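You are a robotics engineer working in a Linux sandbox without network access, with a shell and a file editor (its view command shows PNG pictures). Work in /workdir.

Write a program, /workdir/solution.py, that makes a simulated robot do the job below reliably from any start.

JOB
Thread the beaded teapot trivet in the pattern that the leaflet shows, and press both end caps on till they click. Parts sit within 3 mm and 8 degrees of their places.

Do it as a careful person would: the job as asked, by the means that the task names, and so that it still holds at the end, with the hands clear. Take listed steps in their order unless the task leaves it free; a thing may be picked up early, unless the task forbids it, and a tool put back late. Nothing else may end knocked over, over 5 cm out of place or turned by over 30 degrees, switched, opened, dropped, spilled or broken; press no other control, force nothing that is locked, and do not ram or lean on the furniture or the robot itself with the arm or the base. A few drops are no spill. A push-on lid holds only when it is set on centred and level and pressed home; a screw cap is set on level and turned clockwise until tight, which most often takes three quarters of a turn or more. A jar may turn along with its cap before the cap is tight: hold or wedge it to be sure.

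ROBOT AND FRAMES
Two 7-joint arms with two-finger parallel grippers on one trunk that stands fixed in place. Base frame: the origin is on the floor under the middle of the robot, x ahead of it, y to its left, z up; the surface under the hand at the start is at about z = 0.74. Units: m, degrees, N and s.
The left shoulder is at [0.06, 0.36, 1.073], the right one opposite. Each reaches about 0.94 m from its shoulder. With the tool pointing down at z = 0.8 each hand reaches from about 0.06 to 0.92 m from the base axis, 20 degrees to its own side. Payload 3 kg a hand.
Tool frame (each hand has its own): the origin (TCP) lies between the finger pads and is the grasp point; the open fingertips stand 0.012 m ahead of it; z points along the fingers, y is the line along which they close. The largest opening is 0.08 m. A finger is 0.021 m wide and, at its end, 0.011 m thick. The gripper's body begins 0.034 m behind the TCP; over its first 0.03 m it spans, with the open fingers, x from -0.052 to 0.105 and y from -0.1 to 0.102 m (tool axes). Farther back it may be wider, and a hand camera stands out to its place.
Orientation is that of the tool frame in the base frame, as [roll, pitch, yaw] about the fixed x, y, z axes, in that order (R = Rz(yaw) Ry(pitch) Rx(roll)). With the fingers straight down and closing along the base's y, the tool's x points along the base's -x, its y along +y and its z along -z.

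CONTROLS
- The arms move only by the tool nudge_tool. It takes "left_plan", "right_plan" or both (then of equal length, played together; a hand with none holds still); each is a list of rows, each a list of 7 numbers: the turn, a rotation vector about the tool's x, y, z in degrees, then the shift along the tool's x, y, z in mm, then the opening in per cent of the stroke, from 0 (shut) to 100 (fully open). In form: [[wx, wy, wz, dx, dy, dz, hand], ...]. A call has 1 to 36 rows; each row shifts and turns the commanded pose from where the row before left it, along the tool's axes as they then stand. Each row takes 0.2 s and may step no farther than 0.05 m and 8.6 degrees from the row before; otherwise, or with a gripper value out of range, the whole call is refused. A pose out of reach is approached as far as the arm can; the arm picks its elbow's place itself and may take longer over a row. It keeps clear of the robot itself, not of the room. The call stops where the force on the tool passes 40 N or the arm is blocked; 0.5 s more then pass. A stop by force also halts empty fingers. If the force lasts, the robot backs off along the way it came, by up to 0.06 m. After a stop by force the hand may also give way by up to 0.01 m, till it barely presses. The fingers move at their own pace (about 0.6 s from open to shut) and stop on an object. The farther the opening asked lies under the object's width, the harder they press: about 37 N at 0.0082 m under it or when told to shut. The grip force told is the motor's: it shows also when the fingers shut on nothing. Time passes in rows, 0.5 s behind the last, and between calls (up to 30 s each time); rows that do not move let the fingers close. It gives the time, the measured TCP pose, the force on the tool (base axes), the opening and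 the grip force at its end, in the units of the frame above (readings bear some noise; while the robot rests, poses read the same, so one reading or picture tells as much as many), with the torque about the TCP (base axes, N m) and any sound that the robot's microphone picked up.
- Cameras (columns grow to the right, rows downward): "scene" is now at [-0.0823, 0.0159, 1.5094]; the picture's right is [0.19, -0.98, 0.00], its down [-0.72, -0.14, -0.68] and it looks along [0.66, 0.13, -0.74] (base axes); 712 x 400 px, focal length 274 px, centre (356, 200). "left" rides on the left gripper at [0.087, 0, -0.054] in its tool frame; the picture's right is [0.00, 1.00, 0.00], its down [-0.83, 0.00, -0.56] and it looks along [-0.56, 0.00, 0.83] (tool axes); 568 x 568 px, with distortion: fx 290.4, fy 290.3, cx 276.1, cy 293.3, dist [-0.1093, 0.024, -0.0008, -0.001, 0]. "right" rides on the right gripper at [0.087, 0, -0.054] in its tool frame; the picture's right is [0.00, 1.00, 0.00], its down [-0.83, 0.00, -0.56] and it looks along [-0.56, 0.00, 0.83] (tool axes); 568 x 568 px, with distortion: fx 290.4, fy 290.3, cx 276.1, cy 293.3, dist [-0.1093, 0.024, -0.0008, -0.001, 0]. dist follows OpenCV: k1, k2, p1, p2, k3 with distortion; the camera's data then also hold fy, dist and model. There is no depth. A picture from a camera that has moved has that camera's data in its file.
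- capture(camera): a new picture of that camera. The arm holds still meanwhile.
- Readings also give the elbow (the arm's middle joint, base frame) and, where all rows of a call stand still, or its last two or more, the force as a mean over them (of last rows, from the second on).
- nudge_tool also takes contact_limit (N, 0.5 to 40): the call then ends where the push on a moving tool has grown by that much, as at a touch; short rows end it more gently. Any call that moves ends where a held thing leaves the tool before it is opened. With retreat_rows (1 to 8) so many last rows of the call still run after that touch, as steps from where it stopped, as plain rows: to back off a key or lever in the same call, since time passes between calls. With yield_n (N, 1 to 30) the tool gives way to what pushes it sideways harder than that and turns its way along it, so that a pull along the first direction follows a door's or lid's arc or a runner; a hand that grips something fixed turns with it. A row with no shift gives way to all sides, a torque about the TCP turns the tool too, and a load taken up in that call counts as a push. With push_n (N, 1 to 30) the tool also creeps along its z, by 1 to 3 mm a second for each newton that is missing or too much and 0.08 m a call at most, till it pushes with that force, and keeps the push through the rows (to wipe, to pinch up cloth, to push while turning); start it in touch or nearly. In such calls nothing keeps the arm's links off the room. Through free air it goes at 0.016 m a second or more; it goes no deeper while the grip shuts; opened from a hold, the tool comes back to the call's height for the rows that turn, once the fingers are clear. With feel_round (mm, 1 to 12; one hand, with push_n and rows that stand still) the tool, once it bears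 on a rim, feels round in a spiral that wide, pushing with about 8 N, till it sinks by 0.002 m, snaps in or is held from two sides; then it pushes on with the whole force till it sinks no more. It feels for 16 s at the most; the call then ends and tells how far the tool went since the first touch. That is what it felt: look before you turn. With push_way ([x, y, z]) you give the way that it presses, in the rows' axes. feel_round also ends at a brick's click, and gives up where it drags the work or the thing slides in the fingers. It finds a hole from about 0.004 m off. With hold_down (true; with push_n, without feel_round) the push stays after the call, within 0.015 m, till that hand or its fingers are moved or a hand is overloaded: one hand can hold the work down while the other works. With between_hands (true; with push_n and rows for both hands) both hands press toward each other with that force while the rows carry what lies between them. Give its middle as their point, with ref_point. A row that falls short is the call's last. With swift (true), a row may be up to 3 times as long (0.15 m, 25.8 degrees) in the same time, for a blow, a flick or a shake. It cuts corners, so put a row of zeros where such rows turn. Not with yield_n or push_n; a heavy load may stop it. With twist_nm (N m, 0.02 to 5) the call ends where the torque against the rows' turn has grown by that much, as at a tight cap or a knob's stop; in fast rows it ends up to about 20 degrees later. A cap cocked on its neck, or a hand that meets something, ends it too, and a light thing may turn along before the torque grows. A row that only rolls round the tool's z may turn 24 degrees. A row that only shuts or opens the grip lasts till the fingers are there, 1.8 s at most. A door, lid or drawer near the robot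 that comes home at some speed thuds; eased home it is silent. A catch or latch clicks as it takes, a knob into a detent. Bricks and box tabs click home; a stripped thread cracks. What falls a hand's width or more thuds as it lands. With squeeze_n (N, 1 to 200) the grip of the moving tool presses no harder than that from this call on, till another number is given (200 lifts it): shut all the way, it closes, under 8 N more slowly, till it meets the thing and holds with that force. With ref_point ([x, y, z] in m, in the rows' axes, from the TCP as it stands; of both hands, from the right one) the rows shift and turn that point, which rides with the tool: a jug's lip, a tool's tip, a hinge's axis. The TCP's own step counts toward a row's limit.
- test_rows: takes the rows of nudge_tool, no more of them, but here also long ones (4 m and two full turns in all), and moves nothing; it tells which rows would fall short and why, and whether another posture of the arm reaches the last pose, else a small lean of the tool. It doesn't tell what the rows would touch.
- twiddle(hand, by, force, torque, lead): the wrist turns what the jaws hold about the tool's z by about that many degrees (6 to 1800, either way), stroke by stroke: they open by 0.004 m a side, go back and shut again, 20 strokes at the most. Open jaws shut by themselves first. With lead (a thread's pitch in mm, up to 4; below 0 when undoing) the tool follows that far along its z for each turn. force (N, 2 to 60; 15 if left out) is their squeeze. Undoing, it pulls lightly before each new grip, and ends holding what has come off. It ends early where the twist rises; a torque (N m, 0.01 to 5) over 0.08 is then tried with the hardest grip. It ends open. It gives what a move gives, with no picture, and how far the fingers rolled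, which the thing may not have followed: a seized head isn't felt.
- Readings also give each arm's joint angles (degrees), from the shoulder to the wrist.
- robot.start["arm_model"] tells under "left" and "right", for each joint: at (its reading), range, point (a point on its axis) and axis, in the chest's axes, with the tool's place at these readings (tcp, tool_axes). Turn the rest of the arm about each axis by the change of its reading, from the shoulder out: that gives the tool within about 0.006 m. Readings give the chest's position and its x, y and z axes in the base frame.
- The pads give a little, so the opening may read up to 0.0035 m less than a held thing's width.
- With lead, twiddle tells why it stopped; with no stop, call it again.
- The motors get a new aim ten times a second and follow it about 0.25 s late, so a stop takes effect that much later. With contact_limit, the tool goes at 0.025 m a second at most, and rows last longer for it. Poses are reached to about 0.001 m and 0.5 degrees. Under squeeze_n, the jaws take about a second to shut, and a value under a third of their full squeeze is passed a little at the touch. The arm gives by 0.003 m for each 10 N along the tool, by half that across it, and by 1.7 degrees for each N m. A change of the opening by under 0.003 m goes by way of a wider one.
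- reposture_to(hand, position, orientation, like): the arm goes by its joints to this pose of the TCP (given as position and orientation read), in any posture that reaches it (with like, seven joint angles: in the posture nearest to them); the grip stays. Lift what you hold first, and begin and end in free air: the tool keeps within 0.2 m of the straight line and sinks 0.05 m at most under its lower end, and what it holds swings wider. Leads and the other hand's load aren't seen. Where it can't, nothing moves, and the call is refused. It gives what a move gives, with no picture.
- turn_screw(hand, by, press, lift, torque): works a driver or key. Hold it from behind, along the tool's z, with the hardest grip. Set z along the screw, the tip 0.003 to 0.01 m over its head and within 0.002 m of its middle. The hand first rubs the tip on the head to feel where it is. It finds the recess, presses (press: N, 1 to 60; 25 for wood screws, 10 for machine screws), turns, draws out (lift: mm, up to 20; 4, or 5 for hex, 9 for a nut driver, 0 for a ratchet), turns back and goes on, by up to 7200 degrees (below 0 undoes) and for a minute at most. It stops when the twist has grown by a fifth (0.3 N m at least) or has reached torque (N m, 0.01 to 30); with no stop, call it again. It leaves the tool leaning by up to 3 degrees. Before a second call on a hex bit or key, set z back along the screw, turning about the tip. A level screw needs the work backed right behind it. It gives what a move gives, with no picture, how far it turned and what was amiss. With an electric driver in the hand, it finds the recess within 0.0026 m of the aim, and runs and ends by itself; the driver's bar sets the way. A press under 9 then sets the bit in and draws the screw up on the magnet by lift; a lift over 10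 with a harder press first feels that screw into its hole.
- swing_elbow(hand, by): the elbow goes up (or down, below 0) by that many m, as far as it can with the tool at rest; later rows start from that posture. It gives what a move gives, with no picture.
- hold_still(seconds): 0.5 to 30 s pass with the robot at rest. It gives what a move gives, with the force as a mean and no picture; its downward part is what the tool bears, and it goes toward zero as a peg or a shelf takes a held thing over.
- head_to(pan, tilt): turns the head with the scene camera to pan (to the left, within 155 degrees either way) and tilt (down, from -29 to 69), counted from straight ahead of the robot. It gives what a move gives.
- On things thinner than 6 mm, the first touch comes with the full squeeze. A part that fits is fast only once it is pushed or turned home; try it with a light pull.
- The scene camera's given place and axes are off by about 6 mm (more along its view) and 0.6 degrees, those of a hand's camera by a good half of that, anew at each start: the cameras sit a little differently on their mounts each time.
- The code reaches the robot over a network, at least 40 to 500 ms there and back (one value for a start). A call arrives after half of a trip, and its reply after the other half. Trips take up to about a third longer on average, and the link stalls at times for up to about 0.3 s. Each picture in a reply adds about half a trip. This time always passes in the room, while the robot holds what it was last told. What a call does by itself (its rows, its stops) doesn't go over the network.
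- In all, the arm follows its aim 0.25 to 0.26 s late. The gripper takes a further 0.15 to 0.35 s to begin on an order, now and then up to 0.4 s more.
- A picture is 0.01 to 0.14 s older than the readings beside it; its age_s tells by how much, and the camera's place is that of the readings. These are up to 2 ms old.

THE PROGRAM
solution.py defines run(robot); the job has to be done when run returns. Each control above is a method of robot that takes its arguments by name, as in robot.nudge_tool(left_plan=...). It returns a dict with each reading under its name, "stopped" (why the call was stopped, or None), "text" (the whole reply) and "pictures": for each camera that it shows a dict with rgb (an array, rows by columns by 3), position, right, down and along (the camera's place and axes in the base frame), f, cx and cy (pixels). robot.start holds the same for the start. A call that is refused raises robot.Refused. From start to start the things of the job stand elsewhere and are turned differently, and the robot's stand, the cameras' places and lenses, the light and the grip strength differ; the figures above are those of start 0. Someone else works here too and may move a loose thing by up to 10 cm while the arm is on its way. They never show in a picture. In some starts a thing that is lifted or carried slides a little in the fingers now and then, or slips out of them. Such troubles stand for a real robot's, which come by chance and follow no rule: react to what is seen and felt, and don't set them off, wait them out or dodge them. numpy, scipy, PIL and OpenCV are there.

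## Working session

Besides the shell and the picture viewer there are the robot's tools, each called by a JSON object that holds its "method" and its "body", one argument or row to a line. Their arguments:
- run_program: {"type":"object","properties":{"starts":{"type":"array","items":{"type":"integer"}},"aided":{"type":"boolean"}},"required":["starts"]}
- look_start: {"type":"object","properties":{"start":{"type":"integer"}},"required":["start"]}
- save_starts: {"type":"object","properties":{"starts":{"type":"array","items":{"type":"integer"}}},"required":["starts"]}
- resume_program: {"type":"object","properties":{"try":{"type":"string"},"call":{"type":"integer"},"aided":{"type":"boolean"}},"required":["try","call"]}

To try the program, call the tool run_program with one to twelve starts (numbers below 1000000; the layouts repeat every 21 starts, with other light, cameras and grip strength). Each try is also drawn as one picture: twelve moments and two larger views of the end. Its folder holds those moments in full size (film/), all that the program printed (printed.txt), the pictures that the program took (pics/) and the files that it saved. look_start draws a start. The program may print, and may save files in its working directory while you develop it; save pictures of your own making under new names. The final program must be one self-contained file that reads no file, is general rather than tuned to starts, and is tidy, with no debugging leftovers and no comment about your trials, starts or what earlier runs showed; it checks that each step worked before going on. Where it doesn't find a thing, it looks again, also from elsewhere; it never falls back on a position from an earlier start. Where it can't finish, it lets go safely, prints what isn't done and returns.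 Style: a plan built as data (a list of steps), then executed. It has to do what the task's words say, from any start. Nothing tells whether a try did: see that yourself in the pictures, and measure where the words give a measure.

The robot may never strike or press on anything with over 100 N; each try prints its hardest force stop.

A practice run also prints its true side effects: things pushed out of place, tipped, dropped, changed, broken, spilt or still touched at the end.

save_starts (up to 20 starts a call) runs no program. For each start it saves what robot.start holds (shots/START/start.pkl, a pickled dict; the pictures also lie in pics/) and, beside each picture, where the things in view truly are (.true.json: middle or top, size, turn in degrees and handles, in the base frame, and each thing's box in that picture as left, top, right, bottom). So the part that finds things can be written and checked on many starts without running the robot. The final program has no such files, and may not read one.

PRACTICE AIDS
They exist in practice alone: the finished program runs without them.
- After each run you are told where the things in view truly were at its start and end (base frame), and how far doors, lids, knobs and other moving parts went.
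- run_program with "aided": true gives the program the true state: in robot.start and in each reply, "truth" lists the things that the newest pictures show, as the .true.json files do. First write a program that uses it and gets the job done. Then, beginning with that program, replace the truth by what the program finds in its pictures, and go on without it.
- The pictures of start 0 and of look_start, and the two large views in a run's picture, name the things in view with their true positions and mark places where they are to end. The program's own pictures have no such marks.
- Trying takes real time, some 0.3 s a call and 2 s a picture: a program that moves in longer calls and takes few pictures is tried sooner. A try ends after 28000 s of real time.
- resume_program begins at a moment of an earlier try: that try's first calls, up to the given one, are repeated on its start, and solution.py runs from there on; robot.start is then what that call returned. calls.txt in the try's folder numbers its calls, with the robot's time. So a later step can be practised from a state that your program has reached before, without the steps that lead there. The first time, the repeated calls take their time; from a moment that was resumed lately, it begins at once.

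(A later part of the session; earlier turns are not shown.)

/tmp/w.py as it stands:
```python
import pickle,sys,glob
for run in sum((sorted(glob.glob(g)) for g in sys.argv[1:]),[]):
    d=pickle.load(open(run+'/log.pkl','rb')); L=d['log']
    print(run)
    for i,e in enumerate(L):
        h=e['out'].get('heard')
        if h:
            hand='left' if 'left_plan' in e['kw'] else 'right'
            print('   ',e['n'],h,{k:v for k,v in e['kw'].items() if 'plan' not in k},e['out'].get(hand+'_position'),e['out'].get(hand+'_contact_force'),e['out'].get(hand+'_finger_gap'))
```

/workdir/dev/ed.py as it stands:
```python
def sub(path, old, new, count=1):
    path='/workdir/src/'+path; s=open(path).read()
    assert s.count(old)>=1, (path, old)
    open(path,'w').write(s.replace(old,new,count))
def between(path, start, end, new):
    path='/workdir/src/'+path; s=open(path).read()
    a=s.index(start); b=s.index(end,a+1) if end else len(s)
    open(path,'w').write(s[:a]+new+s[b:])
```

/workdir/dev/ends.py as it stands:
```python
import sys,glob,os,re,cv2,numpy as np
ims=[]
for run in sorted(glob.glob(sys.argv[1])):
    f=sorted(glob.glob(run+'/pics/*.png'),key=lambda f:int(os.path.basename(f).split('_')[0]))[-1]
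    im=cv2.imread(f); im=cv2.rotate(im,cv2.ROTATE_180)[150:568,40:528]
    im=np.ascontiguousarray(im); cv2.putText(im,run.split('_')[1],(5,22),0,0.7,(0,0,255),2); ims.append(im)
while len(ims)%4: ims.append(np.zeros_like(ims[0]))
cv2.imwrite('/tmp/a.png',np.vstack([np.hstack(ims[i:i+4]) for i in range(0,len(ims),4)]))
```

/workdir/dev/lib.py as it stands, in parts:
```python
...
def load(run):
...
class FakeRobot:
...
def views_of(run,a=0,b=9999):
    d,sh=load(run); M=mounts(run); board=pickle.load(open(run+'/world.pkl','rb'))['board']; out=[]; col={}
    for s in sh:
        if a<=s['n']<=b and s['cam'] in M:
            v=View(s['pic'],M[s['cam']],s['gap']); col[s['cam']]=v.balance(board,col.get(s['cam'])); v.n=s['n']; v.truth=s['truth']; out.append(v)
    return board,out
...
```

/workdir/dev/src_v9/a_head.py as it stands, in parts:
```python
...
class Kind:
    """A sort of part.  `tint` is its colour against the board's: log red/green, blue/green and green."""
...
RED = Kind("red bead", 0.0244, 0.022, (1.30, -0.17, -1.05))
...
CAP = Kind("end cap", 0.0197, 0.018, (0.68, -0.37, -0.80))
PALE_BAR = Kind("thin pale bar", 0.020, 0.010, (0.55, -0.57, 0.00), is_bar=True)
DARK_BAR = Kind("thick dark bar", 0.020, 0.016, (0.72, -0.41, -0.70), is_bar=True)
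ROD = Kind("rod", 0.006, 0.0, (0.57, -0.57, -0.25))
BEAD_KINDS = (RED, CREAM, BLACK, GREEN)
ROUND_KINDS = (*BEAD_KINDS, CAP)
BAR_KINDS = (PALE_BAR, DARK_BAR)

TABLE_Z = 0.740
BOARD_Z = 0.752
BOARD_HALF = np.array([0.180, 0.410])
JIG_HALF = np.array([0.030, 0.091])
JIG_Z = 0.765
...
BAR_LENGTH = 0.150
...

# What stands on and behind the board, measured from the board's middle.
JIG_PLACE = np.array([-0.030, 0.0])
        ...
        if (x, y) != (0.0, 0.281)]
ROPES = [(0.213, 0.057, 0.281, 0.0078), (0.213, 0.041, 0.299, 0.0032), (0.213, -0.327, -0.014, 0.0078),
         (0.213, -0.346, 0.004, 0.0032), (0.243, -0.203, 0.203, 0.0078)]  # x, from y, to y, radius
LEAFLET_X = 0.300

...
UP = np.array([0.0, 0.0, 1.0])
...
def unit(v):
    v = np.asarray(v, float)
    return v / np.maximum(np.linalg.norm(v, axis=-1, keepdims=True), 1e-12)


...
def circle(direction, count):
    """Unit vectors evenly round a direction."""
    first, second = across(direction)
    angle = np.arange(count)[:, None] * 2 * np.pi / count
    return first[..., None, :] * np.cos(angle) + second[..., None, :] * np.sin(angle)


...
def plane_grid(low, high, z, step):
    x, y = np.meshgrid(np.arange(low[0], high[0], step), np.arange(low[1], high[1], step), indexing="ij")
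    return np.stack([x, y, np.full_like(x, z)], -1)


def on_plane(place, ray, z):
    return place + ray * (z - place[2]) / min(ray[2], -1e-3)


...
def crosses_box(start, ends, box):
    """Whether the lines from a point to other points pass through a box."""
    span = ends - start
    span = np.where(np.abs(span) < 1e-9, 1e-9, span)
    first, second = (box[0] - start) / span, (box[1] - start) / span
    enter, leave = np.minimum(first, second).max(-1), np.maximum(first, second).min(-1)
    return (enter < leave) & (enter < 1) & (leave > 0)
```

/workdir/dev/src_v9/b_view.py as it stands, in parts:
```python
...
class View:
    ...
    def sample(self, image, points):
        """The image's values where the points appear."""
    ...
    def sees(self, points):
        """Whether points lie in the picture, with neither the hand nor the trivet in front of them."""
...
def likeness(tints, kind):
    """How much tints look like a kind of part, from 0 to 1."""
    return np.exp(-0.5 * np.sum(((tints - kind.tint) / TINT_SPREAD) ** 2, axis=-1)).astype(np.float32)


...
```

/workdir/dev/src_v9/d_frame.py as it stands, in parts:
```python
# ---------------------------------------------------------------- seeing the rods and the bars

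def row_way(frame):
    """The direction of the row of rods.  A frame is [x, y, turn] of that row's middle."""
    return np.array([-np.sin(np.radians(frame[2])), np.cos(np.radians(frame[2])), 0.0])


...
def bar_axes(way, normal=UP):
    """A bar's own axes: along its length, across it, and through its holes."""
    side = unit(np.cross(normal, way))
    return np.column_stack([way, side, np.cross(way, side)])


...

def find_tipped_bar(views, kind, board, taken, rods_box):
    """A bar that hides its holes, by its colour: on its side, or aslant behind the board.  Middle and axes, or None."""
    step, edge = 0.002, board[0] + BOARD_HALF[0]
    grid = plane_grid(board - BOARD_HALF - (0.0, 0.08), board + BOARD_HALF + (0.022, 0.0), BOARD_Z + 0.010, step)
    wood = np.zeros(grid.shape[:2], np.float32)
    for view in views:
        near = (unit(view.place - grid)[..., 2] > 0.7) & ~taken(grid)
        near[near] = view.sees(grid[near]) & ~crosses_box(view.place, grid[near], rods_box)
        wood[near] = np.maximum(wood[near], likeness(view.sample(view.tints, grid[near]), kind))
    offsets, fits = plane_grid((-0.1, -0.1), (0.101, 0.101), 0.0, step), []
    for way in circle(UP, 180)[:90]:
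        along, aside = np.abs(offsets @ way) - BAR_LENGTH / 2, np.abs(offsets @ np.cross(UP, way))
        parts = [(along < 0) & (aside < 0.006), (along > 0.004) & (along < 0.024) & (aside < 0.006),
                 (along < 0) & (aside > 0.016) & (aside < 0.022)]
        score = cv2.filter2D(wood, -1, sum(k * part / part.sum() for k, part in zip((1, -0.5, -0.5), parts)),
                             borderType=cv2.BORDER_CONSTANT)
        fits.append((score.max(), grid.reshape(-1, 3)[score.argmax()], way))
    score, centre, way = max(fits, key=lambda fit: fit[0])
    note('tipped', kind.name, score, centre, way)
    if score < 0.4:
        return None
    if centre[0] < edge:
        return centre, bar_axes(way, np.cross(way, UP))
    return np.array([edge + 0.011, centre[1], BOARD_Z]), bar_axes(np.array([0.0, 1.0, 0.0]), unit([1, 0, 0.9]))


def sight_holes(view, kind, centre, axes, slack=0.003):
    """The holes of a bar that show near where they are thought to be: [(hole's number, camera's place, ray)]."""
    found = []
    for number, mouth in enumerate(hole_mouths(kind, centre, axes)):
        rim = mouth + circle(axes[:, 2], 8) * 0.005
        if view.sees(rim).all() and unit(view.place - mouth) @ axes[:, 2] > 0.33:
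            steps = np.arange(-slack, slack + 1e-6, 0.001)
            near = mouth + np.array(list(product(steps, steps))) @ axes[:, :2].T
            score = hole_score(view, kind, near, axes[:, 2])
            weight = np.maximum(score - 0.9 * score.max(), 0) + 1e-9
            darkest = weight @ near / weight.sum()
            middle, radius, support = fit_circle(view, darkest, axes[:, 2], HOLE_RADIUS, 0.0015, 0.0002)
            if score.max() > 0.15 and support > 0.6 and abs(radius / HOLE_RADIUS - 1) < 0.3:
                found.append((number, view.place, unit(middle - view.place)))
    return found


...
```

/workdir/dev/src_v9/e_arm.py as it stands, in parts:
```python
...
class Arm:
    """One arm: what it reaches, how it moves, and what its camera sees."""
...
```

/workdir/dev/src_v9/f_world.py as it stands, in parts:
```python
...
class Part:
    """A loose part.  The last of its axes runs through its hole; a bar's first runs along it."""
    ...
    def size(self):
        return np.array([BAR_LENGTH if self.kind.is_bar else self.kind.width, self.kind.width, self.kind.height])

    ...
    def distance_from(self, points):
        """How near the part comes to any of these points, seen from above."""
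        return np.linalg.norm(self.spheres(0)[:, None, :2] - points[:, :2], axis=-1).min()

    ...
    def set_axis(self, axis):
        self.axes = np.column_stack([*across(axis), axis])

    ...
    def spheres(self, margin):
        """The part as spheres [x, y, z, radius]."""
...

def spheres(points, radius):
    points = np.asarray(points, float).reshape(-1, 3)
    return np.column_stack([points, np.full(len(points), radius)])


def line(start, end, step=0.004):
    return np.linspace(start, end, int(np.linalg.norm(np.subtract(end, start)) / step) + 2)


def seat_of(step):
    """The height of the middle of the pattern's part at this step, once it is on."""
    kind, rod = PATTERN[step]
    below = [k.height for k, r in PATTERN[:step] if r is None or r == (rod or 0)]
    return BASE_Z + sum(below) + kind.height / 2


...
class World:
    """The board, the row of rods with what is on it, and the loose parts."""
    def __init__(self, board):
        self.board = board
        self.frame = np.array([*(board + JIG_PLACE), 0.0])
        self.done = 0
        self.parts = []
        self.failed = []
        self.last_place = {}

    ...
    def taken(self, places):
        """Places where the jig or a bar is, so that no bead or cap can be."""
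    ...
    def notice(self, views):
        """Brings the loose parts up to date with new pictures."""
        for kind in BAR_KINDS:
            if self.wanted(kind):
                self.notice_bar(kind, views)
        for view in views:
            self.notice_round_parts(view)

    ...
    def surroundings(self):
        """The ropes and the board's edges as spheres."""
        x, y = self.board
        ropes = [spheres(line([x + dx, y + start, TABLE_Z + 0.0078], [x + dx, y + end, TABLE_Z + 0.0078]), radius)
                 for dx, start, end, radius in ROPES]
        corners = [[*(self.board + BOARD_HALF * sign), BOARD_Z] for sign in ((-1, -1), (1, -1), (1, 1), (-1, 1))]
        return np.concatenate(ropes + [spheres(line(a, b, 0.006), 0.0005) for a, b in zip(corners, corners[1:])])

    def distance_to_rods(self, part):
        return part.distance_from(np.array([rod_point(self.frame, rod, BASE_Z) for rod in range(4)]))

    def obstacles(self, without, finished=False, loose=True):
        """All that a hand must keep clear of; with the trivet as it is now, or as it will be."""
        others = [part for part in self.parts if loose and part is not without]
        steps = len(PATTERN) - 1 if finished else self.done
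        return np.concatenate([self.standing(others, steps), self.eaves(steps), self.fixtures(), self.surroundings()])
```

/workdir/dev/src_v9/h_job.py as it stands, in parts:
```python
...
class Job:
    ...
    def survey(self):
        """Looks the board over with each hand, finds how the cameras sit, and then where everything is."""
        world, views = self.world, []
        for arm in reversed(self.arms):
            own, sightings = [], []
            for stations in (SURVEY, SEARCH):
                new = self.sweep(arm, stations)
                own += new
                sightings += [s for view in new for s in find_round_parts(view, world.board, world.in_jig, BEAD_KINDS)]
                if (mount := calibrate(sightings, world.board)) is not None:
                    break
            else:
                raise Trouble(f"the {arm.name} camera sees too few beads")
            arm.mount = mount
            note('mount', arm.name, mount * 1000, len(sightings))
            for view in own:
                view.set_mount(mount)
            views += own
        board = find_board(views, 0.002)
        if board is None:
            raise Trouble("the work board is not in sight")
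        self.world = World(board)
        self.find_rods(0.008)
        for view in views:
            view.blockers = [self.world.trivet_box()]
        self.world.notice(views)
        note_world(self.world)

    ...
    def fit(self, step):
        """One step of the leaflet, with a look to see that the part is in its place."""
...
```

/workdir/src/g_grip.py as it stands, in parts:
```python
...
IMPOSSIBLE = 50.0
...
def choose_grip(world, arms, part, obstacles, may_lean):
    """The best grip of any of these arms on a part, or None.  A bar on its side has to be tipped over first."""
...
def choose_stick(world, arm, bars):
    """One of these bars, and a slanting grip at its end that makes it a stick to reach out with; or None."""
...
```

```bash
cd /workdir && python3 - <<'PY'
exec(open('dev/ed.py').read())
between('a_head.py','ROPES = [','LEAFLET_X','')
sub('a_head.py','''BEAD_KINDS = (RED,''','''CORD_KINDS = (Kind("blue cord", 0.0156, 0.187, (-0.09, 0.36, -0.31)),
              Kind("yellow cord", 0.0156, 0.275, (0.59, -0.93, 0.00)),
              Kind("red cord", 0.0156, 0.368, (1.15, -0.17, -0.71)))  # not of this job, but they lie behind the board
BEAD_KINDS = (RED,''')
between('d_frame.py','def find_tipped_bar(','def sight_holes(','''def best_strip(grid, image, ways, stencil):
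    """Where on a grid and along which way an image best fits a stencil: the score, the middle and the way."""
    offsets, fits = plane_grid((-0.2, -0.2), (0.201, 0.201), 0.0, grid[1, 0, 0] - grid[0, 0, 0]), []
    for way in ways:
        patches = stencil(np.abs(offsets @ way), np.abs(offsets @ np.cross(UP, way)))
        kernel = sum(weight * patch / patch.sum() for weight, patch in patches)
        score = cv2.filter2D(image, -1, kernel, borderType=cv2.BORDER_CONSTANT)
        fits.append((score.max(), grid.reshape(-1, 3)[score.argmax()], way))
    return max(fits, key=lambda fit: fit[0])


def find_cord(views, kind, board):
    """One of the stiff cords behind the board, with its brass ends, as spheres; none if it is not seen."""
    grid = plane_grid(board + (BOARD_HALF[0], -0.52), board + (LEAFLET_X, 0.52), TABLE_Z + kind.width / 2, 0.002)
    seen = np.array([view.sees(grid) & (unit(view.place - grid)[..., 2] > 0.5) for view in views])
    votes = np.array([likeness(view.sample(view.tints, grid), kind) - 0.3 for view in views])
    score, centre, way = best_strip(grid, np.sum(seen * votes, axis=0) / np.maximum(seen.sum(0), 1),
                                    [row_way((0, 0, turn)) for turn in np.arange(-15, 15.1, 0.5)],
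                                    lambda along, aside: [(1, (along < kind.height / 2) & (aside < 0.007))])
    note('cord', kind.name, round(score, 2), centre[:2] - board, way)
    pieces = ((kind.height / 2 + 0.020, kind.width / 2), (kind.height / 2 + 0.037, 0.0032))
    return [spheres(line(centre - half * way, centre + half * way), radius) for half, radius in pieces if score > 0.15]


def find_tipped_bar(views, kind, board, taken, rods_box):
    """A bar that hides its holes, by its colour: on its side, or aslant behind the board.  Middle and axes, or None."""
    edge, half = board[0] + BOARD_HALF[0], BAR_LENGTH / 2
    grid = plane_grid(board - BOARD_HALF - (0.0, 0.08), board + BOARD_HALF + (0.022, 0.0), BOARD_Z + 0.010, 0.002)
    wood = np.zeros(grid.shape[:2], np.float32)
    for view in views:
        near = (unit(view.place - grid)[..., 2] > 0.7) & ~taken(grid)
        near[near] = view.sees(grid[near]) & ~crosses_box(view.place, grid[near], rods_box)
        wood[near] = np.maximum(wood[near], likeness(view.sample(view.tints, grid[near]), kind))

    def stencil(along, aside):
        return [(1, (along < half) & (aside < 0.006)), (-0.5, (np.abs(along - half - 0.014) < 0.01) & (aside < 0.006)),
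                (-0.5, (along < half) & (np.abs(aside - 0.019) < 0.003))]

    score, centre, way = best_strip(grid, wood, circle(UP, 180)[:90], stencil)
    note('tipped', kind.name, score, centre, way)
    if score < 0.4:
        return None
    if centre[0] < edge:
        return centre, bar_axes(way, np.cross(way, UP))
    return np.array([edge + 0.011, centre[1], BOARD_Z]), bar_axes(np.array([0.0, 1.0, 0.0]), unit([1, 0, 0.9]))


''')
# spheres() and line() are plain geometry
between('f_world.py','def spheres(points, radius):','def seat_of(','')
sub('a_head.py','def on_plane(','''def spheres(points, radius):
    points = np.asarray(points, float).reshape(-1, 3)
    return np.column_stack([points, np.full(len(points), radius)])


def line(start, end, step=0.004):
    return np.linspace(start, end, int(np.linalg.norm(np.subtract(end, start)) / step) + 2)


def on_plane(''')
between('f_world.py','        """The ropes and the board','    def distance_to_rods','''        """The cords and the board's edges as spheres."""
        corners = [[*(self.board + BOARD_HALF * sign), BOARD_Z] for sign in ((-1, -1), (1, -1), (1, 1), (-1, 1))]
        return np.concatenate(self.cords + [spheres(line(a, b, 0.006), 0.0005) for a, b in zip(corners, corners[1:])])

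''')
sub('f_world.py','        self.parts = []\n        self.failed','        self.parts = []\n        self.cords = []\n        self.failed')
sub('h_job.py','''        self.world.notice(views)
        note_world''','''        self.world.cords = [piece for kind in CORD_KINDS for piece in find_cord(views, kind, board)]
        self.world.notice(views)
        note_world''')
sub('d_frame.py','# ---------------------------------------------------------------- seeing the rods and the bars','# ---------------------------------------------------------------- seeing the rods, the bars and the cords')
sub('a_head.py','# What stands on and behind the board, measured','# What stands on the board, and the leaflet behind it, measured')
PY
cat > /tmp/cords.py <<'PY'
exec(open('dev/lib.py').read())
def note(*a,**k): print('   ',*a,end=' |')
for run in sys.argv[1:]:
    board,vs=views_of(run,0,26); t=time.time()
    vs=[v for v in vs]
    print(run[-11:],len(vs),end='')
    for k in CORD_KINDS: find_cord(vs,k,board)
    print(' t',round(time.time()-t,1))
PY
python3 /tmp/cords.py runs/040_start* runs/039_start7[789] runs/039_start8[014567] runs/037_start* 2>&1 | sed 's/cord //g; s/   */ /g' | cut -c1-230
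```

```text
040_start82 12 blue 0.43 [0.212 0.168] [0.0087 1. 0. ] | yellow 0.45 [ 0.214 -0.174] [-0. 1. 0.] | red 0.48 [0.242 0. ] [-0. 1. 0.] | t 4.2
040_start88 12 blue 0.43 [0.212 0.17 ] [0.0087 1. 0. ] | yellow 0.42 [ 0.212 -0.2 ] [-0. 1. 0.] | red 0.5 [0.242 0. ] [-0. 1. 0.] | t 5.0
040_start89 11 blue 0.42 [0.212 0.17 ] [0.0087 1. 0. ] | yellow 0.46 [ 0.212 -0.172] [-0. 1. 0.] | red 0.46 [0.242 0. ] [-0. 1. 0.] | t 5.6
040_start90 12 blue 0.47 [0.212 0.234] [0.0349 0.9994 0. ] | yellow 0.44 [ 0.212 -0.172] [-0. 1. 0.] | red 0.49 [0.242 0. ] [-0. 1. 0.] | t 5.6
040_start92 12 blue 0.39 [0.212 0.172] [0.0087 1. 0. ] | yellow 0.5 [ 0.212 -0.17 ] [-0. 1. 0.] | red 0.52 [0.242 0. ] [-0. 1. 0.] | t 4.7
040_start93 10 blue 0.32 [0.212 0.17 ] [0.0087 1. 0. ] | yellow 0.49 [ 0.212 -0.172] [-0. 1. 0.] | red 0.48 [0.242 0. ] [-0. 1. 0.] | t 4.9
040_start94 12 blue 0.34 [0.212 0.17 ] [0.0087 1. 0. ] | yellow 0.48 [ 0.212 -0.172] [-0. 1. 0.] | red 0.47 [0.242 0. ] [-0. 1. 0.] | t 5.2
040_start95 11 blue 0.35 [0.212 0.17 ] [0.0087 1. 0. ] | yellow 0.48 [ 0.212 -0.172] [-0. 1. 0.] | red 0.47 [0.242 0. ] [-0. 1. 0.] | t 5.1
040_start96 11 blue 0.34 [0.212 0.17 ] [0.0087 1. 0. ] | yellow 0.46 [ 0.212 -0.172] [-0. 1. 0.] | red 0.46 [0.242 0. ] [-0. 1. 0.] | t 5.1
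040_start97 11 blue 0.41 [0.212 0.17 ] [0.0087 1. 0. ] | yellow 0.46 [ 0.212 -0.172] [-0. 1. 0.] | red 0.42 [0.24 0. ] [-0. 1. 0.] | t 5.6
039_start77 11 blue 0.42 [0.212 0.17 ] [0.0087 1. 0. ] | yellow 0.4 [ 0.212 -0.172] [-0. 1. 0.] | red 0.49 [0.242 0. ] [-0. 1. 0.] | t 5.1
039_start78 11 blue 0.42 [0.212 0.17 ] [0.0087 1. 0. ] | yellow 0.47 [ 0.212 -0.172] [-0. 1. 0.] | red 0.51 [0.242 0. ] [-0. 1. 0.] | t 5.3
039_start79 12 blue 0.44 [0.212 0.172] [0.0087 1. 0. ] | yellow 0.49 [ 0.212 -0.172] [-0. 1. 0.] | red 0.48 [0.242 0.002] [-0. 1. 0.] | t 5.5
039_start80 11 blue 0.44 [0.214 0.172] [0.0087 1. 0. ] | yellow 0.48 [ 0.214 -0.172] [-0. 1. 0.] | red 0.49 [0.242 0. ] [-0. 1. 0.] | t 5.5
039_start81 11 blue 0.42 [0.212 0.17 ] [0.0087 1. 0. ] | yellow 0.41 [ 0.212 -0.172] [-0. 1. 0.] | red 0.47 [0.242 0. ] [-0. 1. 0.] | t 5.9
039_start84 11 blue 0.41 [0.212 0.172] [0.0087 1. 0. ] | yellow 0.47 [ 0.212 -0.17 ] [-0. 1. 0.] | red 0.43 [0.242 0.002] [-0. 1. 0.] | t 5.4
039_start85 11 blue 0.43 [0.214 0.17 ] [0.0087 1. 0. ] | yellow 0.5 [ 0.214 -0.172] [-0. 1. 0.] | red 0.49 [0.244 0. ] [-0. 1. 0.] | t 5.3
039_start86 11 blue 0.4 [0.212 0.17 ] [0.0087 1. 0. ] | yellow 0.49 [ 0.212 -0.172] [-0. 1. 0.] | red 0.46 [0.242 0. ] [-0. 1. 0.] | t 6.4
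039_start87 12 blue 0.46 [0.212 0.172] [0.0087 1. 0. ] | yellow 0.4 [ 0.212 -0.172] [-0. 1. 0.] | red 0.48 [0.242 0.002] [-0. 1. 0.] | t 6.8
037_start50 12 blue 0.38 [0.212 0.17 ] [0.0087 1. 0. ] | yellow 0.49 [ 0.212 -0.172] [-0. 1. 0.] | red 0.53 [0.242 0. ] [-0. 1. 0.] | t 5.1
037_start67 11 blue 0.38 [0.212 0.17 ] [0.0087 1. 0. ] | yellow 0.41 [ 0.212 -0.198] [-0. 1. 0.] | red 0.48 [0.242 0.002] [-0. 1. 0.] | t 5.0
037_start68 11 blue 0.42 [0.212 0.17 ] [0.0087 1. 0. ] | yellow 0.48 [ 0.212 -0.172] [-0. 1. 0.] | red 0.46 [0.242 0. ] [-0. 1. 0.] | t 5.4
037_start69 12 blue 0.41 [0.212 0.234] [0.0262 0.9997 0. ] | yellow 0.43 [ 0.212 -0.172] [-0. 1. 0.] | red 0.47 [0.242 0. ] [-0. 1. 0.] | t 6.8
037_start71 11 blue 0.39 [0.214 0.17 ] [0.0087 1. 0. ] | yellow 0.5 [ 0.214 -0.172] [-0. 1. 0.] | red 0.51 [0.244 0. ] [-0. 1. 0.] | t 5.4
037_start72 11 blue 0.35 [0.212 0.17 ] [0.0087 1. 0. ] | yellow 0.47 [ 0.212 -0.172] [-0. 1. 0.] | red 0.49 [0.242 0. ] [-0. 1. 0.] | t 5.1
037_start73 12 blue 0.34 [0.212 0.17 ] [0.0087 1. 0. ] | yellow 0.51 [ 0.212 -0.17 ] [-0. 1. 0.] | red 0.46 [0.242 0.002] [-0. 1. 0.] | t 5.7
037_start74 11 blue 0.36 [0.212 0.17 ] [0.0087 1. 0. ] | yellow 0.46 [ 0.212 -0.172] [-0. 1. 0.] | red 0.49 [0.242 0. ] [-0. 1. 0.] | t 5.1
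037_start75 11 blue 0.37 [0.212 0.17 ] [0.0087 1. 0. ] | yellow 0.47 [ 0.212 -0.17 ] [-0. 1. 0.] | red 0.49 [0.242 0.002] [-0. 1. 0.] | t 4.5
037_start76 11 blue 0.44 [0.212 0.17 ] [0.0087 1. 0. ] | yellow 0.47 [ 0.212 -0.172] [-0. 1. 0.] | red 0.47 [0.242 0. ] [-0. 1. 0.] | t 5.0
```

```bash
cd /workdir && python3 - <<'PY'
exec(open('dev/ed.py').read())
between('a_head.py','CORD_KINDS = (','BEAD_KINDS = (RED,','')
sub('a_head.py','''BAR_KINDS = (PALE_BAR, DARK_BAR)
''','''BAR_KINDS = (PALE_BAR, DARK_BAR)
# The cords behind the board, to be left alone: the stretch that has each colour, and the length with the brass tips.
CORDS = [(Kind("blue cord", 0.0156, 0.187, (-0.09, 0.36, -0.31)), 0.262),
         (Kind("yellow cord", 0.0156, 0.328, (0.59, -0.93, 0.00)), 0.354),
         (Kind("red cord", 0.0156, 0.368, (1.15, -0.17, -0.71)), 0.447)]
''')
between('d_frame.py','def find_cord(','def find_tipped_bar(','''def find_cord(views, kind, length, board):
    """One of the stiff cords behind the board, as spheres for its body and for its tips; none if it is not seen."""
    grid = plane_grid(board + (BOARD_HALF[0], -0.52), board + (LEAFLET_X, 0.52), TABLE_Z + kind.width / 2, 0.0015)
    seen = np.array([view.sees(grid) & (unit(view.place - grid)[..., 2] > 0.5) for view in views])
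    votes = np.array([likeness(view.sample(view.tints, grid), kind) - 0.2 for view in views])
    score, centre, way = best_strip(grid, np.sum(seen * votes, axis=0) / np.maximum(seen.sum(0), 1),
                                    [row_way((0, 0, turn)) for turn in np.arange(-12, 12.1, 0.5)],
                                    lambda along, aside: [(1, (along < kind.height / 2) & (aside < 0.007))])
    note('cord', kind.name, round(score, 2), centre[:2] - board, way)
    pieces = ((length / 2 - 0.019, kind.width / 2), (length / 2 - 0.002, 0.0032))
    return [spheres(line(centre - half * way, centre + half * way), radius) for half, radius in pieces if score > 0.2]


''')
sub('h_job.py','for kind in CORD_KINDS for piece in find_cord(views, kind, board)]','for kind, length in CORDS for piece in find_cord(views, kind, length, board)]')
PY
sed -i 's/for k in CORD_KINDS: find_cord(vs,k,board)/for k,l in CORDS: find_cord(vs,k,l,board)/' /tmp/cords.py
python3 /tmp/cords.py runs/040_start{88,90,93,94,97} runs/039_start{79,80,85,87} runs/037_start{67,69,71} 2>&1 | sed 's/cord //g; s/   */ /g' | cut -c1-230
cat > /tmp/pocket.py <<'PY'
exec(open('dev/lib.py').read())
run='runs/040_start90'
board,vs=views_of(run,0,26); d=pickle.load(open(run+'/log.pkl','rb')); W=pickle.load(open(run+'/world.pkl','rb'))
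arms=[Arm(FakeRobot(d['start']),n) for n in ('left','right')]
w=World(W['board']); w.frame=W['frame']; w.cords=[p for k,l in CORDS for p in find_cord(vs,k,l,board)]
cords=np.concatenate(w.cords)
xs=(0.876,0.883,0.892,0.900,0.906,0.910); print('     ',*['%6.3f'%x for x in xs])
for y in np.arange(0.105,0.30,0.02):
    row=[]
    for x in xs:
        p=Part(CAP,np.array([x,y,0.75])); p.set_axis(unit([0.7,-0.68,-0.17]))
        if (np.linalg.norm(cords[:,:3]-p.centre,axis=1)-cords[:,3]).min()<0.007: row.append('     -'); continue
        g=choose_grip(w,arms[:1],p,w.obstacles(p),True); row.append('  none' if g is None else '%6.2f'%g.cost)
    print('%.3f'%y,*row,flush=True)
PY
python3 /tmp/pocket.py
```

```text
040_start88 12 blue 0.52 [0.213 0.1715] [-0.0087 1. 0. ] | yellow 0.45 [ 0.2145 -0.169 ] [0.0087 1. 0. ] | red 0.58 [0.243 0.002] [-0.0087 1. 0. ] | t 8.4
040_start90 12 blue 0.57 [0.213 0.2345] [0.0436 0.999 0. ] | yellow 0.48 [ 0.2145 -0.1705] [0.0087 1. 0. ] | red 0.57 [0.243 0.002] [0.0087 1. 0. ] | t 7.9
040_start93 10 blue 0.42 [0.213 0.17 ] [-0.0087 1. 0. ] | yellow 0.52 [ 0.213 -0.172] [-0.0087 1. 0. ] | red 0.56 [0.2415 0.0005] [0.0087 1. 0. ] | t 7.0
040_start94 12 blue 0.43 [0.213 0.1715] [-0.0087 1. 0. ] | yellow 0.52 [ 0.213 -0.172] [-0.0087 1. 0. ] | red 0.55 [0.243 0.002] [-0.0087 1. 0. ] | t 8.1
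040_start97 11 blue 0.51 [0.213 0.17 ] [-0.0087 1. 0. ] | yellow 0.49 [ 0.213 -0.1705] [0.0087 1. 0. ] | red 0.51 [0.2415 0.0005] [0.0087 1. 0. ] | t 7.2
039_start79 12 blue 0.54 [0.213 0.173] [0.0087 1. 0. ] | yellow 0.53 [ 0.213 -0.1705] [-0.0087 1. 0. ] | red 0.56 [0.243 0.0035] [-0.0087 1. 0. ] | t 8.2
039_start80 11 blue 0.55 [0.2145 0.1715] [-0.0087 1. 0. ] | yellow 0.52 [ 0.2145 -0.1705] [-0.0087 1. 0. ] | red 0.57 [0.2445 0.0005] [-0.0087 1. 0. ] | t 7.3
039_start85 11 blue 0.52 [0.2145 0.1715] [0.0087 1. 0. ] | yellow 0.52 [ 0.2145 -0.172 ] [-0.0087 1. 0. ] | red 0.58 [0.2445 0.002 ] [-0.0087 1. 0. ] | t 7.8
039_start87 12 blue 0.55 [0.213 0.173] [0.0087 1. 0. ] | yellow 0.43 [ 0.213 -0.172] [-0.0087 1. 0. ] | red 0.56 [0.243 0.005] [-0.0087 1. 0. ] | t 8.0
037_start67 11 blue 0.48 [0.213 0.1715] [-0.0087 1. 0. ] | yellow 0.44 [ 0.213 -0.172] [-0.0087 1. 0. ] | red 0.57 [0.243 0.0035] [-0.0087 1. 0. ] | t 7.3
037_start69 12 blue 0.51 [0.213 0.2345] [0.0436 0.999 0. ] | yellow 0.46 [ 0.213 -0.1705] [-0.0087 1. 0. ] | red 0.55 [0.243 0.002] [0.0087 1. 0. ] | t 6.5
037_start71 11 blue 0.48 [0.216 0.17 ] [-0.0087 1. 0. ] | yellow 0.52 [ 0.2145 -0.1705] [-0.0087 1. 0. ] | red 0.6 [0.2445 0.0005] [0.0087 1. 0. ] | t 6.7
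       0.876  0.883  0.892  0.900  0.906  0.910
0.105   8.73  11.13      -      -      -      -
0.125   7.37   9.00      -      -      -      -
0.145   5.97   7.03      -      -      -      -
0.165   5.64   5.87   6.84      -      -   none
0.185   5.34   5.30   5.25   7.26   9.63  10.85
0.205   4.98   4.47   4.66   5.60   6.54   9.07
0.225   5.17   4.43   5.05   5.58   6.53   7.44
0.245   6.67   6.83   7.17   6.88   7.71   8.81
0.265   7.63      -      -      -   8.08   9.09
0.285   7.59      -      -      -      -   9.18
```

```bash
cd /workdir && python3 - <<'PY'
exec(open('dev/ed.py').read())
sub('d_frame.py','''    offsets, fits = plane_grid((-0.2, -0.2), (0.201, 0.201), 0.0, grid[1, 0, 0] - grid[0, 0, 0]), []
''','''    offsets, fits = plane_grid((-130, -130), (131, 131), 0.0, 1.0) * (grid[1, 0, 0] - grid[0, 0, 0]), []
''')
between('d_frame.py','    score, centre, way = best_strip(grid, np.sum(seen','    note(\'cord\'','''    ways = [row_way((0, 0, turn)) for turn in np.arange(-12, 12.1, 0.5)]

    def stencil(along, aside):
        return [(1, (along < kind.height / 2) * np.exp(-(aside / 0.006) ** 2))]

    score, centre, way = best_strip(grid, np.sum(seen * votes, axis=0) / np.maximum(seen.sum(0), 1), ways, stencil)
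''')
PY
python3 /tmp/cords.py runs/040_start{88,90,93,94,97} runs/039_start{79,80,85,87} runs/037_start{67,69,71} 2>&1 | sed 's/cord //g; s/   */ /g' | cut -c1-230
```

```text
040_start88 12 blue 0.52 [0.213 0.17 ] [-0. 1. 0.] | yellow 0.43 [ 0.213 -0.1705] [-0. 1. 0.] | red 0.57 [0.243 0.0005] [-0. 1. 0.] | t 7.8
040_start90 12 blue 0.56 [0.2115 0.233 ] [0.0349 0.9994 0. ] | yellow 0.46 [ 0.213 -0.172] [-0. 1. 0.] | red 0.57 [0.243 0.0005] [-0. 1. 0.] | t 7.7
040_start93 10 blue 0.42 [0.213 0.1685] [-0. 1. 0.] | yellow 0.5 [ 0.2115 -0.1735] [-0. 1. 0.] | red 0.57 [0.2415 0.0005] [-0. 1. 0.] | t 5.3
040_start94 12 blue 0.44 [0.2115 0.17 ] [-0. 1. 0.] | yellow 0.5 [ 0.213 -0.1735] [-0.0087 1. 0. ] | red 0.55 [0.2415 0.0005] [-0. 1. 0.] | t 7.4
040_start97 11 blue 0.52 [0.2115 0.17 ] [-0. 1. 0.] | yellow 0.47 [ 0.2115 -0.1735] [-0. 1. 0.] | red 0.51 [0.2415 0.0005] [-0. 1. 0.] | t 7.3
039_start79 12 blue 0.53 [0.2115 0.1715] [-0. 1. 0.] | yellow 0.51 [ 0.213 -0.172] [-0.0087 1. 0. ] | red 0.56 [0.2415 0.002 ] [-0. 1. 0.] | t 6.9
039_start80 11 blue 0.54 [0.213 0.1715] [-0. 1. 0.] | yellow 0.5 [ 0.213 -0.172] [-0. 1. 0.] | red 0.57 [0.243 0.0005] [-0. 1. 0.] | t 5.9
039_start85 11 blue 0.52 [0.2145 0.17 ] [-0. 1. 0.] | yellow 0.5 [ 0.2145 -0.1735] [-0. 1. 0.] | red 0.57 [ 0.243 -0.001] [-0. 1. 0.] | t 5.6
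039_start87 12 blue 0.55 [0.2115 0.1715] [-0. 1. 0.] | yellow 0.42 [ 0.213 -0.172] [-0. 1. 0.] | red 0.56 [0.2415 0.0035] [-0. 1. 0.] | t 5.9
037_start67 11 blue 0.48 [0.213 0.17 ] [-0.0087 1. 0. ] | yellow 0.43 [ 0.213 -0.172] [-0. 1. 0.] | red 0.56 [0.2415 0.002 ] [-0. 1. 0.] | t 5.4
037_start69 12 blue 0.53 [0.2115 0.233 ] [0.0349 0.9994 0. ] | yellow 0.45 [ 0.213 -0.172] [-0. 1. 0.] | red 0.55 [0.2415 0.0005] [-0. 1. 0.] | t 6.7
037_start71 11 blue 0.5 [0.2145 0.17 ] [-0. 1. 0.] | yellow 0.5 [ 0.213 -0.1705] [-0. 1. 0.] | red 0.6 [ 0.243 -0.001] [-0. 1. 0.] | t 6.7
```

```bash
cd /workdir && python3 - <<'PY'
exec(open('dev/ed.py').read())
between('g_grip.py','def choose_lane(','def choose_stick(','''def best_stop(world, arm, part):
    """The y toward a shoulder at which a round part in the gap is best taken, short of any cord in its way."""
    farthest = np.clip(arm.shoulder[1], *(world.board[1] + (-0.38, 0.38)))
    stop, least = part.centre[1], IMPOSSIBLE
    for y in np.arange(part.centre[1] + arm.side * 0.045, farthest, arm.side * 0.025):
        moved = Part(part.kind, np.array([part.centre[0], y, part.centre[2]]), part.axes)
        if any(moved.distance_from(cord) < cord[0, 3] + 0.004 for cord in world.cords):
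            break
        grip = choose_grip(world, [arm], moved, world.obstacles(None, loose=False), True)
        if (cost := grip.cost if grip else IMPOSSIBLE) <= least:
            stop, least = y, cost
    return stop


def choose_lane(world, arms, part):
    """The arm that sweeps a part along the gap behind the board, and from where to where.

    A round part goes to where a hand reaches it; a bar, till its end is past the board's right corner.
    """
    if part.kind.is_bar:
        arm, goal = arms[1], world.board[1] - BOARD_HALF[1] + 0.035
    else:
        arm = arms[1] if part.centre[1] < 0 else arms[0]
        goal = best_stop(world, arm, part)
    start, end = (np.array([part.centre[0] + 0.004, y - arm.side * (part.size[0] / 2 + room), TABLE_Z + 0.009])
                  for y, room in ((part.centre[1], 0.028), (goal, 0.011)))
    return arm, start, end


''')
PY
cat > /tmp/gap.py <<'PY'
exec(open('dev/lib.py').read())
K={k.name:k for k in ROUND_KINDS+BAR_KINDS}
ROPES = [(0.213, 0.057, 0.281, 0.0078), (0.213, 0.041, 0.299, 0.0032), (0.213, -0.327, -0.014, 0.0078),
         (0.213, -0.346, 0.004, 0.0032), (0.243, -0.203, 0.203, 0.0078)]
for run in sys.argv[1:]:
    W=pickle.load(open(run+'/world.pkl','rb'))
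    w=World(W['board']); w.frame=W['frame']; w.parts=[Part(K[n],c,a,credit=t) for n,c,a,t in W['parts']]
    far=[p for p in w.parts if not p.kind.is_bar and p.centre[0]>w.board[0]+0.17 and p.trust>0.3]
    if not far: continue
    board,vs=views_of(run,0,26); d=pickle.load(open(run+'/log.pkl','rb'))
    arms=[Arm(FakeRobot(d['start']),n) for n in ('left','right')]
    seen=[p for k,l in CORDS for p in find_cord(vs,k,l,board)]; x,y=w.board
    old=[spheres(line([x + dx, y + a, TABLE_Z + 0.0078], [x + dx, y + b, TABLE_Z + 0.0078]), r) for dx,a,b,r in ROPES]
    for p in far:
        out=[]
        for c in (old,seen):
            w.cords=c; g=choose_grip(w,arms,p,w.obstacles(p,loose=False),True); out.append(None if g is None else round(g.cost,2))
        t=time.time()
        print(run[-11:],int(run.split('start')[1])%21,p.kind.name,p.centre,out,'' if g else (choose_lane(w,arms,p)[1:],round(time.time()-t)),flush=True)
PY
(python3 /tmp/gap.py runs/040_start* runs/039_start7[789] > /tmp/g1.txt 2>&1 & python3 /tmp/gap.py runs/039_start8[014567] runs/037_start* > /tmp/g2.txt 2>&1; wait); cat /tmp/g1.txt /tmp/g2.txt
```

```text
040_start88 4 green bead [0.8616 0.268  0.7631] [np.float64(0.86), np.float64(0.95)] 
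040_start90 6 end cap [0.88   0.0826 0.7511] [np.float64(8.62), np.float64(8.62)] 
040_start90 6 red bead [0.9097 0.1794 0.7526] [np.float64(7.63), np.float64(7.32)] 
040_start94 10 green bead [0.8306 0.2963 0.7523] [np.float64(1.86), np.float64(2.52)] 
040_start95 11 cream bead [0.8771 0.2031 0.7526] [np.float64(2.77), np.float64(2.72)] 
040_start96 12 black bead [0.8768 0.2264 0.7532] [np.float64(2.24), np.float64(2.19)] 
040_start97 13 cream bead [0.8641 0.1991 0.7608] [np.float64(1.32), np.float64(1.32)] 
039_start77 14 green bead [ 0.8817 -0.1098  0.7521] [np.float64(3.36), np.float64(3.27)] 
039_start78 15 red bead [ 0.8614 -0.0238  0.7632] [np.float64(1.88), np.float64(1.88)] 
039_start79 16 green bead [0.828  0.1219 0.7524] [np.float64(2.25), np.float64(2.87)] 
039_start81 18 red bead [0.8807 0.0869 0.7523] [np.float64(4.63), np.float64(4.65)] 
039_start84 0 green bead [0.8564 0.3128 0.7628] [np.float64(0.77), np.float64(0.69)] 
037_start67 4 green bead [0.8607 0.2683 0.7636] [np.float64(0.73), np.float64(0.72)] 
037_start69 6 red bead [0.9089 0.1795 0.7518] [np.float64(7.79), np.float64(7.08)] 
037_start73 10 end cap [0.8564 0.1315 0.751 ] [np.float64(5.76), np.float64(5.01)] 
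037_start73 10 green bead [0.8308 0.2951 0.7522] [np.float64(1.76), np.float64(2.54)] 
037_start74 11 cream bead [0.8776 0.2033 0.7522] [np.float64(2.82), np.float64(2.83)] 
037_start75 12 black bead [0.8783 0.2258 0.7526] [np.float64(2.42), np.float64(2.21)] 
037_start76 13 cream bead [0.8644 0.1997 0.7607] [np.float64(1.32), np.float64(1.32)] 
```

```bash
cd /workdir && for r in 92 82 88; do echo == $r; grep -B6 -A5 -m1 "TROUBLE" runs/040_start$r/notes.txt | cut -c1-190; done; for r in runs/040_start*; do python3 /tmp/w.py $r | cut -c1-200; done; python3 dev/ends.py 'runs/040*'
```

```text
== 92
[74] gap 0.0196
[74] spot [  0.66    -0.0242   0.7731  90.     -22.       0.    ] 0.66
[77] down [-1.6986 -0.5924 -4.5441] stopped in row 12 (right hand): the force on the tool changed by as much as was asked; the commanded pose now lies on the row's line, as far along as the 
[82] elbow right [5.8, 30.4, 22.8, 103.1, 13.5, 39.6, -75.1]
[86] pick thin pale bar [0.8004 0.1059 0.7569] left [ 0.8004  0.1772  0.769  90.0573 36.      0.    ] 0.03400000228041177 0.0 0.09 err [ 0.4501  1.2325 -0.4894]
[88] 
[88] TROUBLE the fingers met something on the way to the thin pale bar [ 0.7984  0.1773  0.7773 90.3    35.9    -0.1   ]
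[93] centred left [7.1, 45.5, 1.2, 73.3, 31.1, 61.2, -97.2] [-0.2716 -0.5385  0.2   ]
[99] pick thin pale bar [0.8342 0.1644 0.7568] left [  0.8319   0.2416   0.7679 -88.2755 -28.       0.    ] 0.033999991666604265 0.0 0.06 err [ 1.1447 -0.1651 -0.1338]
[102] gap 0.0187
[102] spot [  0.81     0.2976   0.7715 -90.     -28.       0.    ] 0.56
[105] down [-0.2213  1.195  -3.1914] stopped in row 13 (left hand): the force on the tool changed by as much as was asked; the commanded pose now lies on the row's line, as far along as the 
== 82
[114] gap 0.0198
[114] spot [   0.7285    0.007     0.7697 -180.        0.        0.    ] 0.04
[117] down [-0.8984  1.0789 -4.7124] None [1.5, 0.3, 0.6]
[124] pick thin pale bar [0.5605 0.1095 0.7568] left [   0.5765    0.1807    0.7654 -102.6942    0.        0.    ] 0.03400008967596528 0.0 0.09 err [0.3036 1.9886 1.3998]
[127] gap 0.0
[128] 
[128] TROUBLE the fingers did not close on the thin pale bar [   0.5762    0.1787    0.764  -102.6942    0.        0.    ]
[129] search thin pale bar
[139] elbow left [69.2, 9.4, -39.7, 134.4, -11.6, 29.2, 60.0]
[143] elbow left [68.5, 9.6, -38.9, 134.6, -11.7, 28.6, 60.3]
[146] pick thin pale bar [0.5817 0.0402 0.7568] left [   0.5659   -0.0311    0.7658 -102.4981    0.        0.    ] 0.03399977709064332 0.54 0.09 err [ 0.7838  1.8602 -0.0568]
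[149] gap 0.0187
== 88
[79] spot [  0.73     0.3547   0.7697 -90.      -8.       0.    ] 0.8
[82] down [ 0.5752 -1.1867 -3.3602] stopped in row 13 (left hand): the force on the tool changed by as much as was asked; the commanded pose now lies on the row's line, as far along as the t
[89] axis black bead [-0.0947  0.0883  0.9916] 1.09 1
[89] pick black bead [0.7397 0.2079 0.7633] left [  0.7409   0.2073   0.7677 -27.6578   8.619    0.0133] 0.038400000000000004 0.0 0.09 err [ 1.8538 -1.8813 -1.2073]
[92] gap 0.0
[93] 
[93] TROUBLE the fingers did not close on the black bead [  0.7391   0.2092   0.7689 -27.6578   8.619    0.0133]
[94] search black bead
[109] axis red bead [-0.0352  0.1199  0.9922] 1.14 1
[109] pick red bead [0.6224 0.0285 0.763 ] left [  0.6224   0.0285   0.766  -90.       0.       0.    ] 0.038400000000000004 0.0 0.06 err [ 1.8296 -0.7373 -0.9283]
[112] gap 0.0244
[114] held red bead [-0.7003  0.      2.7043] miss 0.05 [0.9681 0.9    0.573  6.4653 0.8649]
runs/040_start82
    211 thud {'squeeze_n': 200} [0.655, 0.0017, 0.8754] [-0.2, -0.1, -0.1] 0.0345
    492 snap {'push_n': 22} [0.6571, 0.1084, 0.9128] [-0.5, 2.1, 22.3] 0.0
    515 snap {'push_n': 22} [0.6585, 0.002, 0.9126] [-1.7, 2.6, 22.2] 0.0
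runs/040_start88
    117 thud {'squeeze_n': 200} [0.6555, 0.2103, 0.8745] [-0.3, -1.0, 0.2] 0.0344
    131 thud {'squeeze_n': 200} [0.6556, 0.173, 0.8692] [-0.2, 0.6, 0.1] 0.0342
    439 snap {'push_n': 22} [0.657, 0.2097, 0.9127] [-1.0, 1.4, 20.6] 0.0002
    480 snap {'push_n': 22} [0.6584, 0.1003, 0.9126] [-2.0, 1.1, 20.5] 0.0005
runs/040_start89
    152 thud {'squeeze_n': 200} [0.6544, 0.2078, 0.8746] [0.7, -0.7, -0.1] 0.0343
    181 thud {'squeeze_n': 200} [0.6562, 0.1377, 0.8683] [0.8, -0.6, -0.5] 0.034
    472 snap {'contact_limit': 2} [0.6552, 0.2094, 0.9144] [0.6, 0.1, 0.4] 0.0001
    516 snap {'contact_limit': 2} [0.6554, 0.1017, 0.9142] [-0.4, -0.1, 0.5] 0.0
runs/040_start90
    525 snap {'push_n': 22} [0.657, 0.2079, 0.9125] [-1.0, 2.4, 23.2] 0.0002
runs/040_start92
    200 thud {} [0.759, 0.0515, 0.918] [0.6, 0.1, 0.1] 0.0142
    574 snap {'contact_limit': 2} [0.7057, 0.1596, 0.914] [0.2, 0.3, 0.9] 0.0002
    618 snap {'contact_limit': 2} [0.7049, 0.051, 0.9141] [0.5, -0.3, 0.0] 0.0002
runs/040_start93
    107 thud {'squeeze_n': 200} [0.6035, 0.2078, 0.8743] [-0.1, -0.4, 0.6] 0.0341
    121 thud {'squeeze_n': 200} [0.6044, 0.1716, 0.8695] [0.1, 0.0, 0.2] 0.0342
    136 thud {'squeeze_n': 200} [0.6051, 0.1359, 0.8697] [0.2, 0.1, -0.8] 0.0337
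    151 thud {'squeeze_n': 200} [0.6045, 0.1022, 0.8739] [-0.4, 0.3, 1.0] 0.0344
    404 snap {'push_n': 22} [0.6075, 0.2097, 0.9127] [-0.9, 2.2, 21.3] 0.0
    481 snap {'push_n': 22} [0.6074, 0.1004, 0.9126] [-0.5, 1.9, 22.1] 0.0
runs/040_start94
    127 thud {} [0.6654, 0.1138, 0.88] [-0.8, 0.1, -0.1] 0.0196
    166 thud {'squeeze_n': 200} [0.6049, 0.125, 0.8669] [0.1, 0.7, 0.1] 0.0342
    195 thud {'squeeze_n': 200} [0.6052, 0.0526, 0.8744] [0.4, -0.5, -0.4] 0.0343
    551 snap {'push_n': 22} [0.6081, 0.1592, 0.9125] [-1.6, -4.7, 20.6] 0.0
    623 snap {'contact_limit': 2} [0.6046, 0.0512, 0.9143] [-0.1, 0.1, 0.0] 0.0001
runs/040_start95
    171 thud {'squeeze_n': 200} [0.6538, 0.0742, 0.8699] [0.0, 0.1, -0.1] 0.0348
    463 snap {'push_n': 22} [0.6572, 0.1083, 0.9124] [-1.5, -3.6, 23.3] 0.0002
    504 snap {'contact_limit': 2} [0.6562, 0.0016, 0.9141] [-0.4, 0.0, 1.7] 0.0001
runs/040_start96
    244 thud {'squeeze_n': 200} [0.6552, 0.0527, 0.8744] [-0.6, 0.0, 0.0] 0.0342
    583 snap {'push_n': 22} [0.6576, 0.1598, 0.9127] [-1.2, 1.5, 20.9] 0.0001
    656 snap {'push_n': 22} [0.6574, 0.051, 0.9126] [-0.9, 1.5, 21.4] 0.0
runs/040_start97
    152 thud {'squeeze_n': 200} [0.6541, 0.2599, 0.8752] [-0.9, -0.2, 0.4] 0.0344
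    199 thud {'squeeze_n': 200} [0.6556, 0.1508, 0.874] [0.4, 0.1, 0.5] 0.0343
    461 snap {'contact_limit': 2} [0.6555, 0.2587, 0.9142] [0.5, 0.6, 0.5] 0.0
    537 snap {'push_n': 22} [0.6576, 0.1511, 0.9123] [-0.4, 1.9, 22.7] 0.0
```

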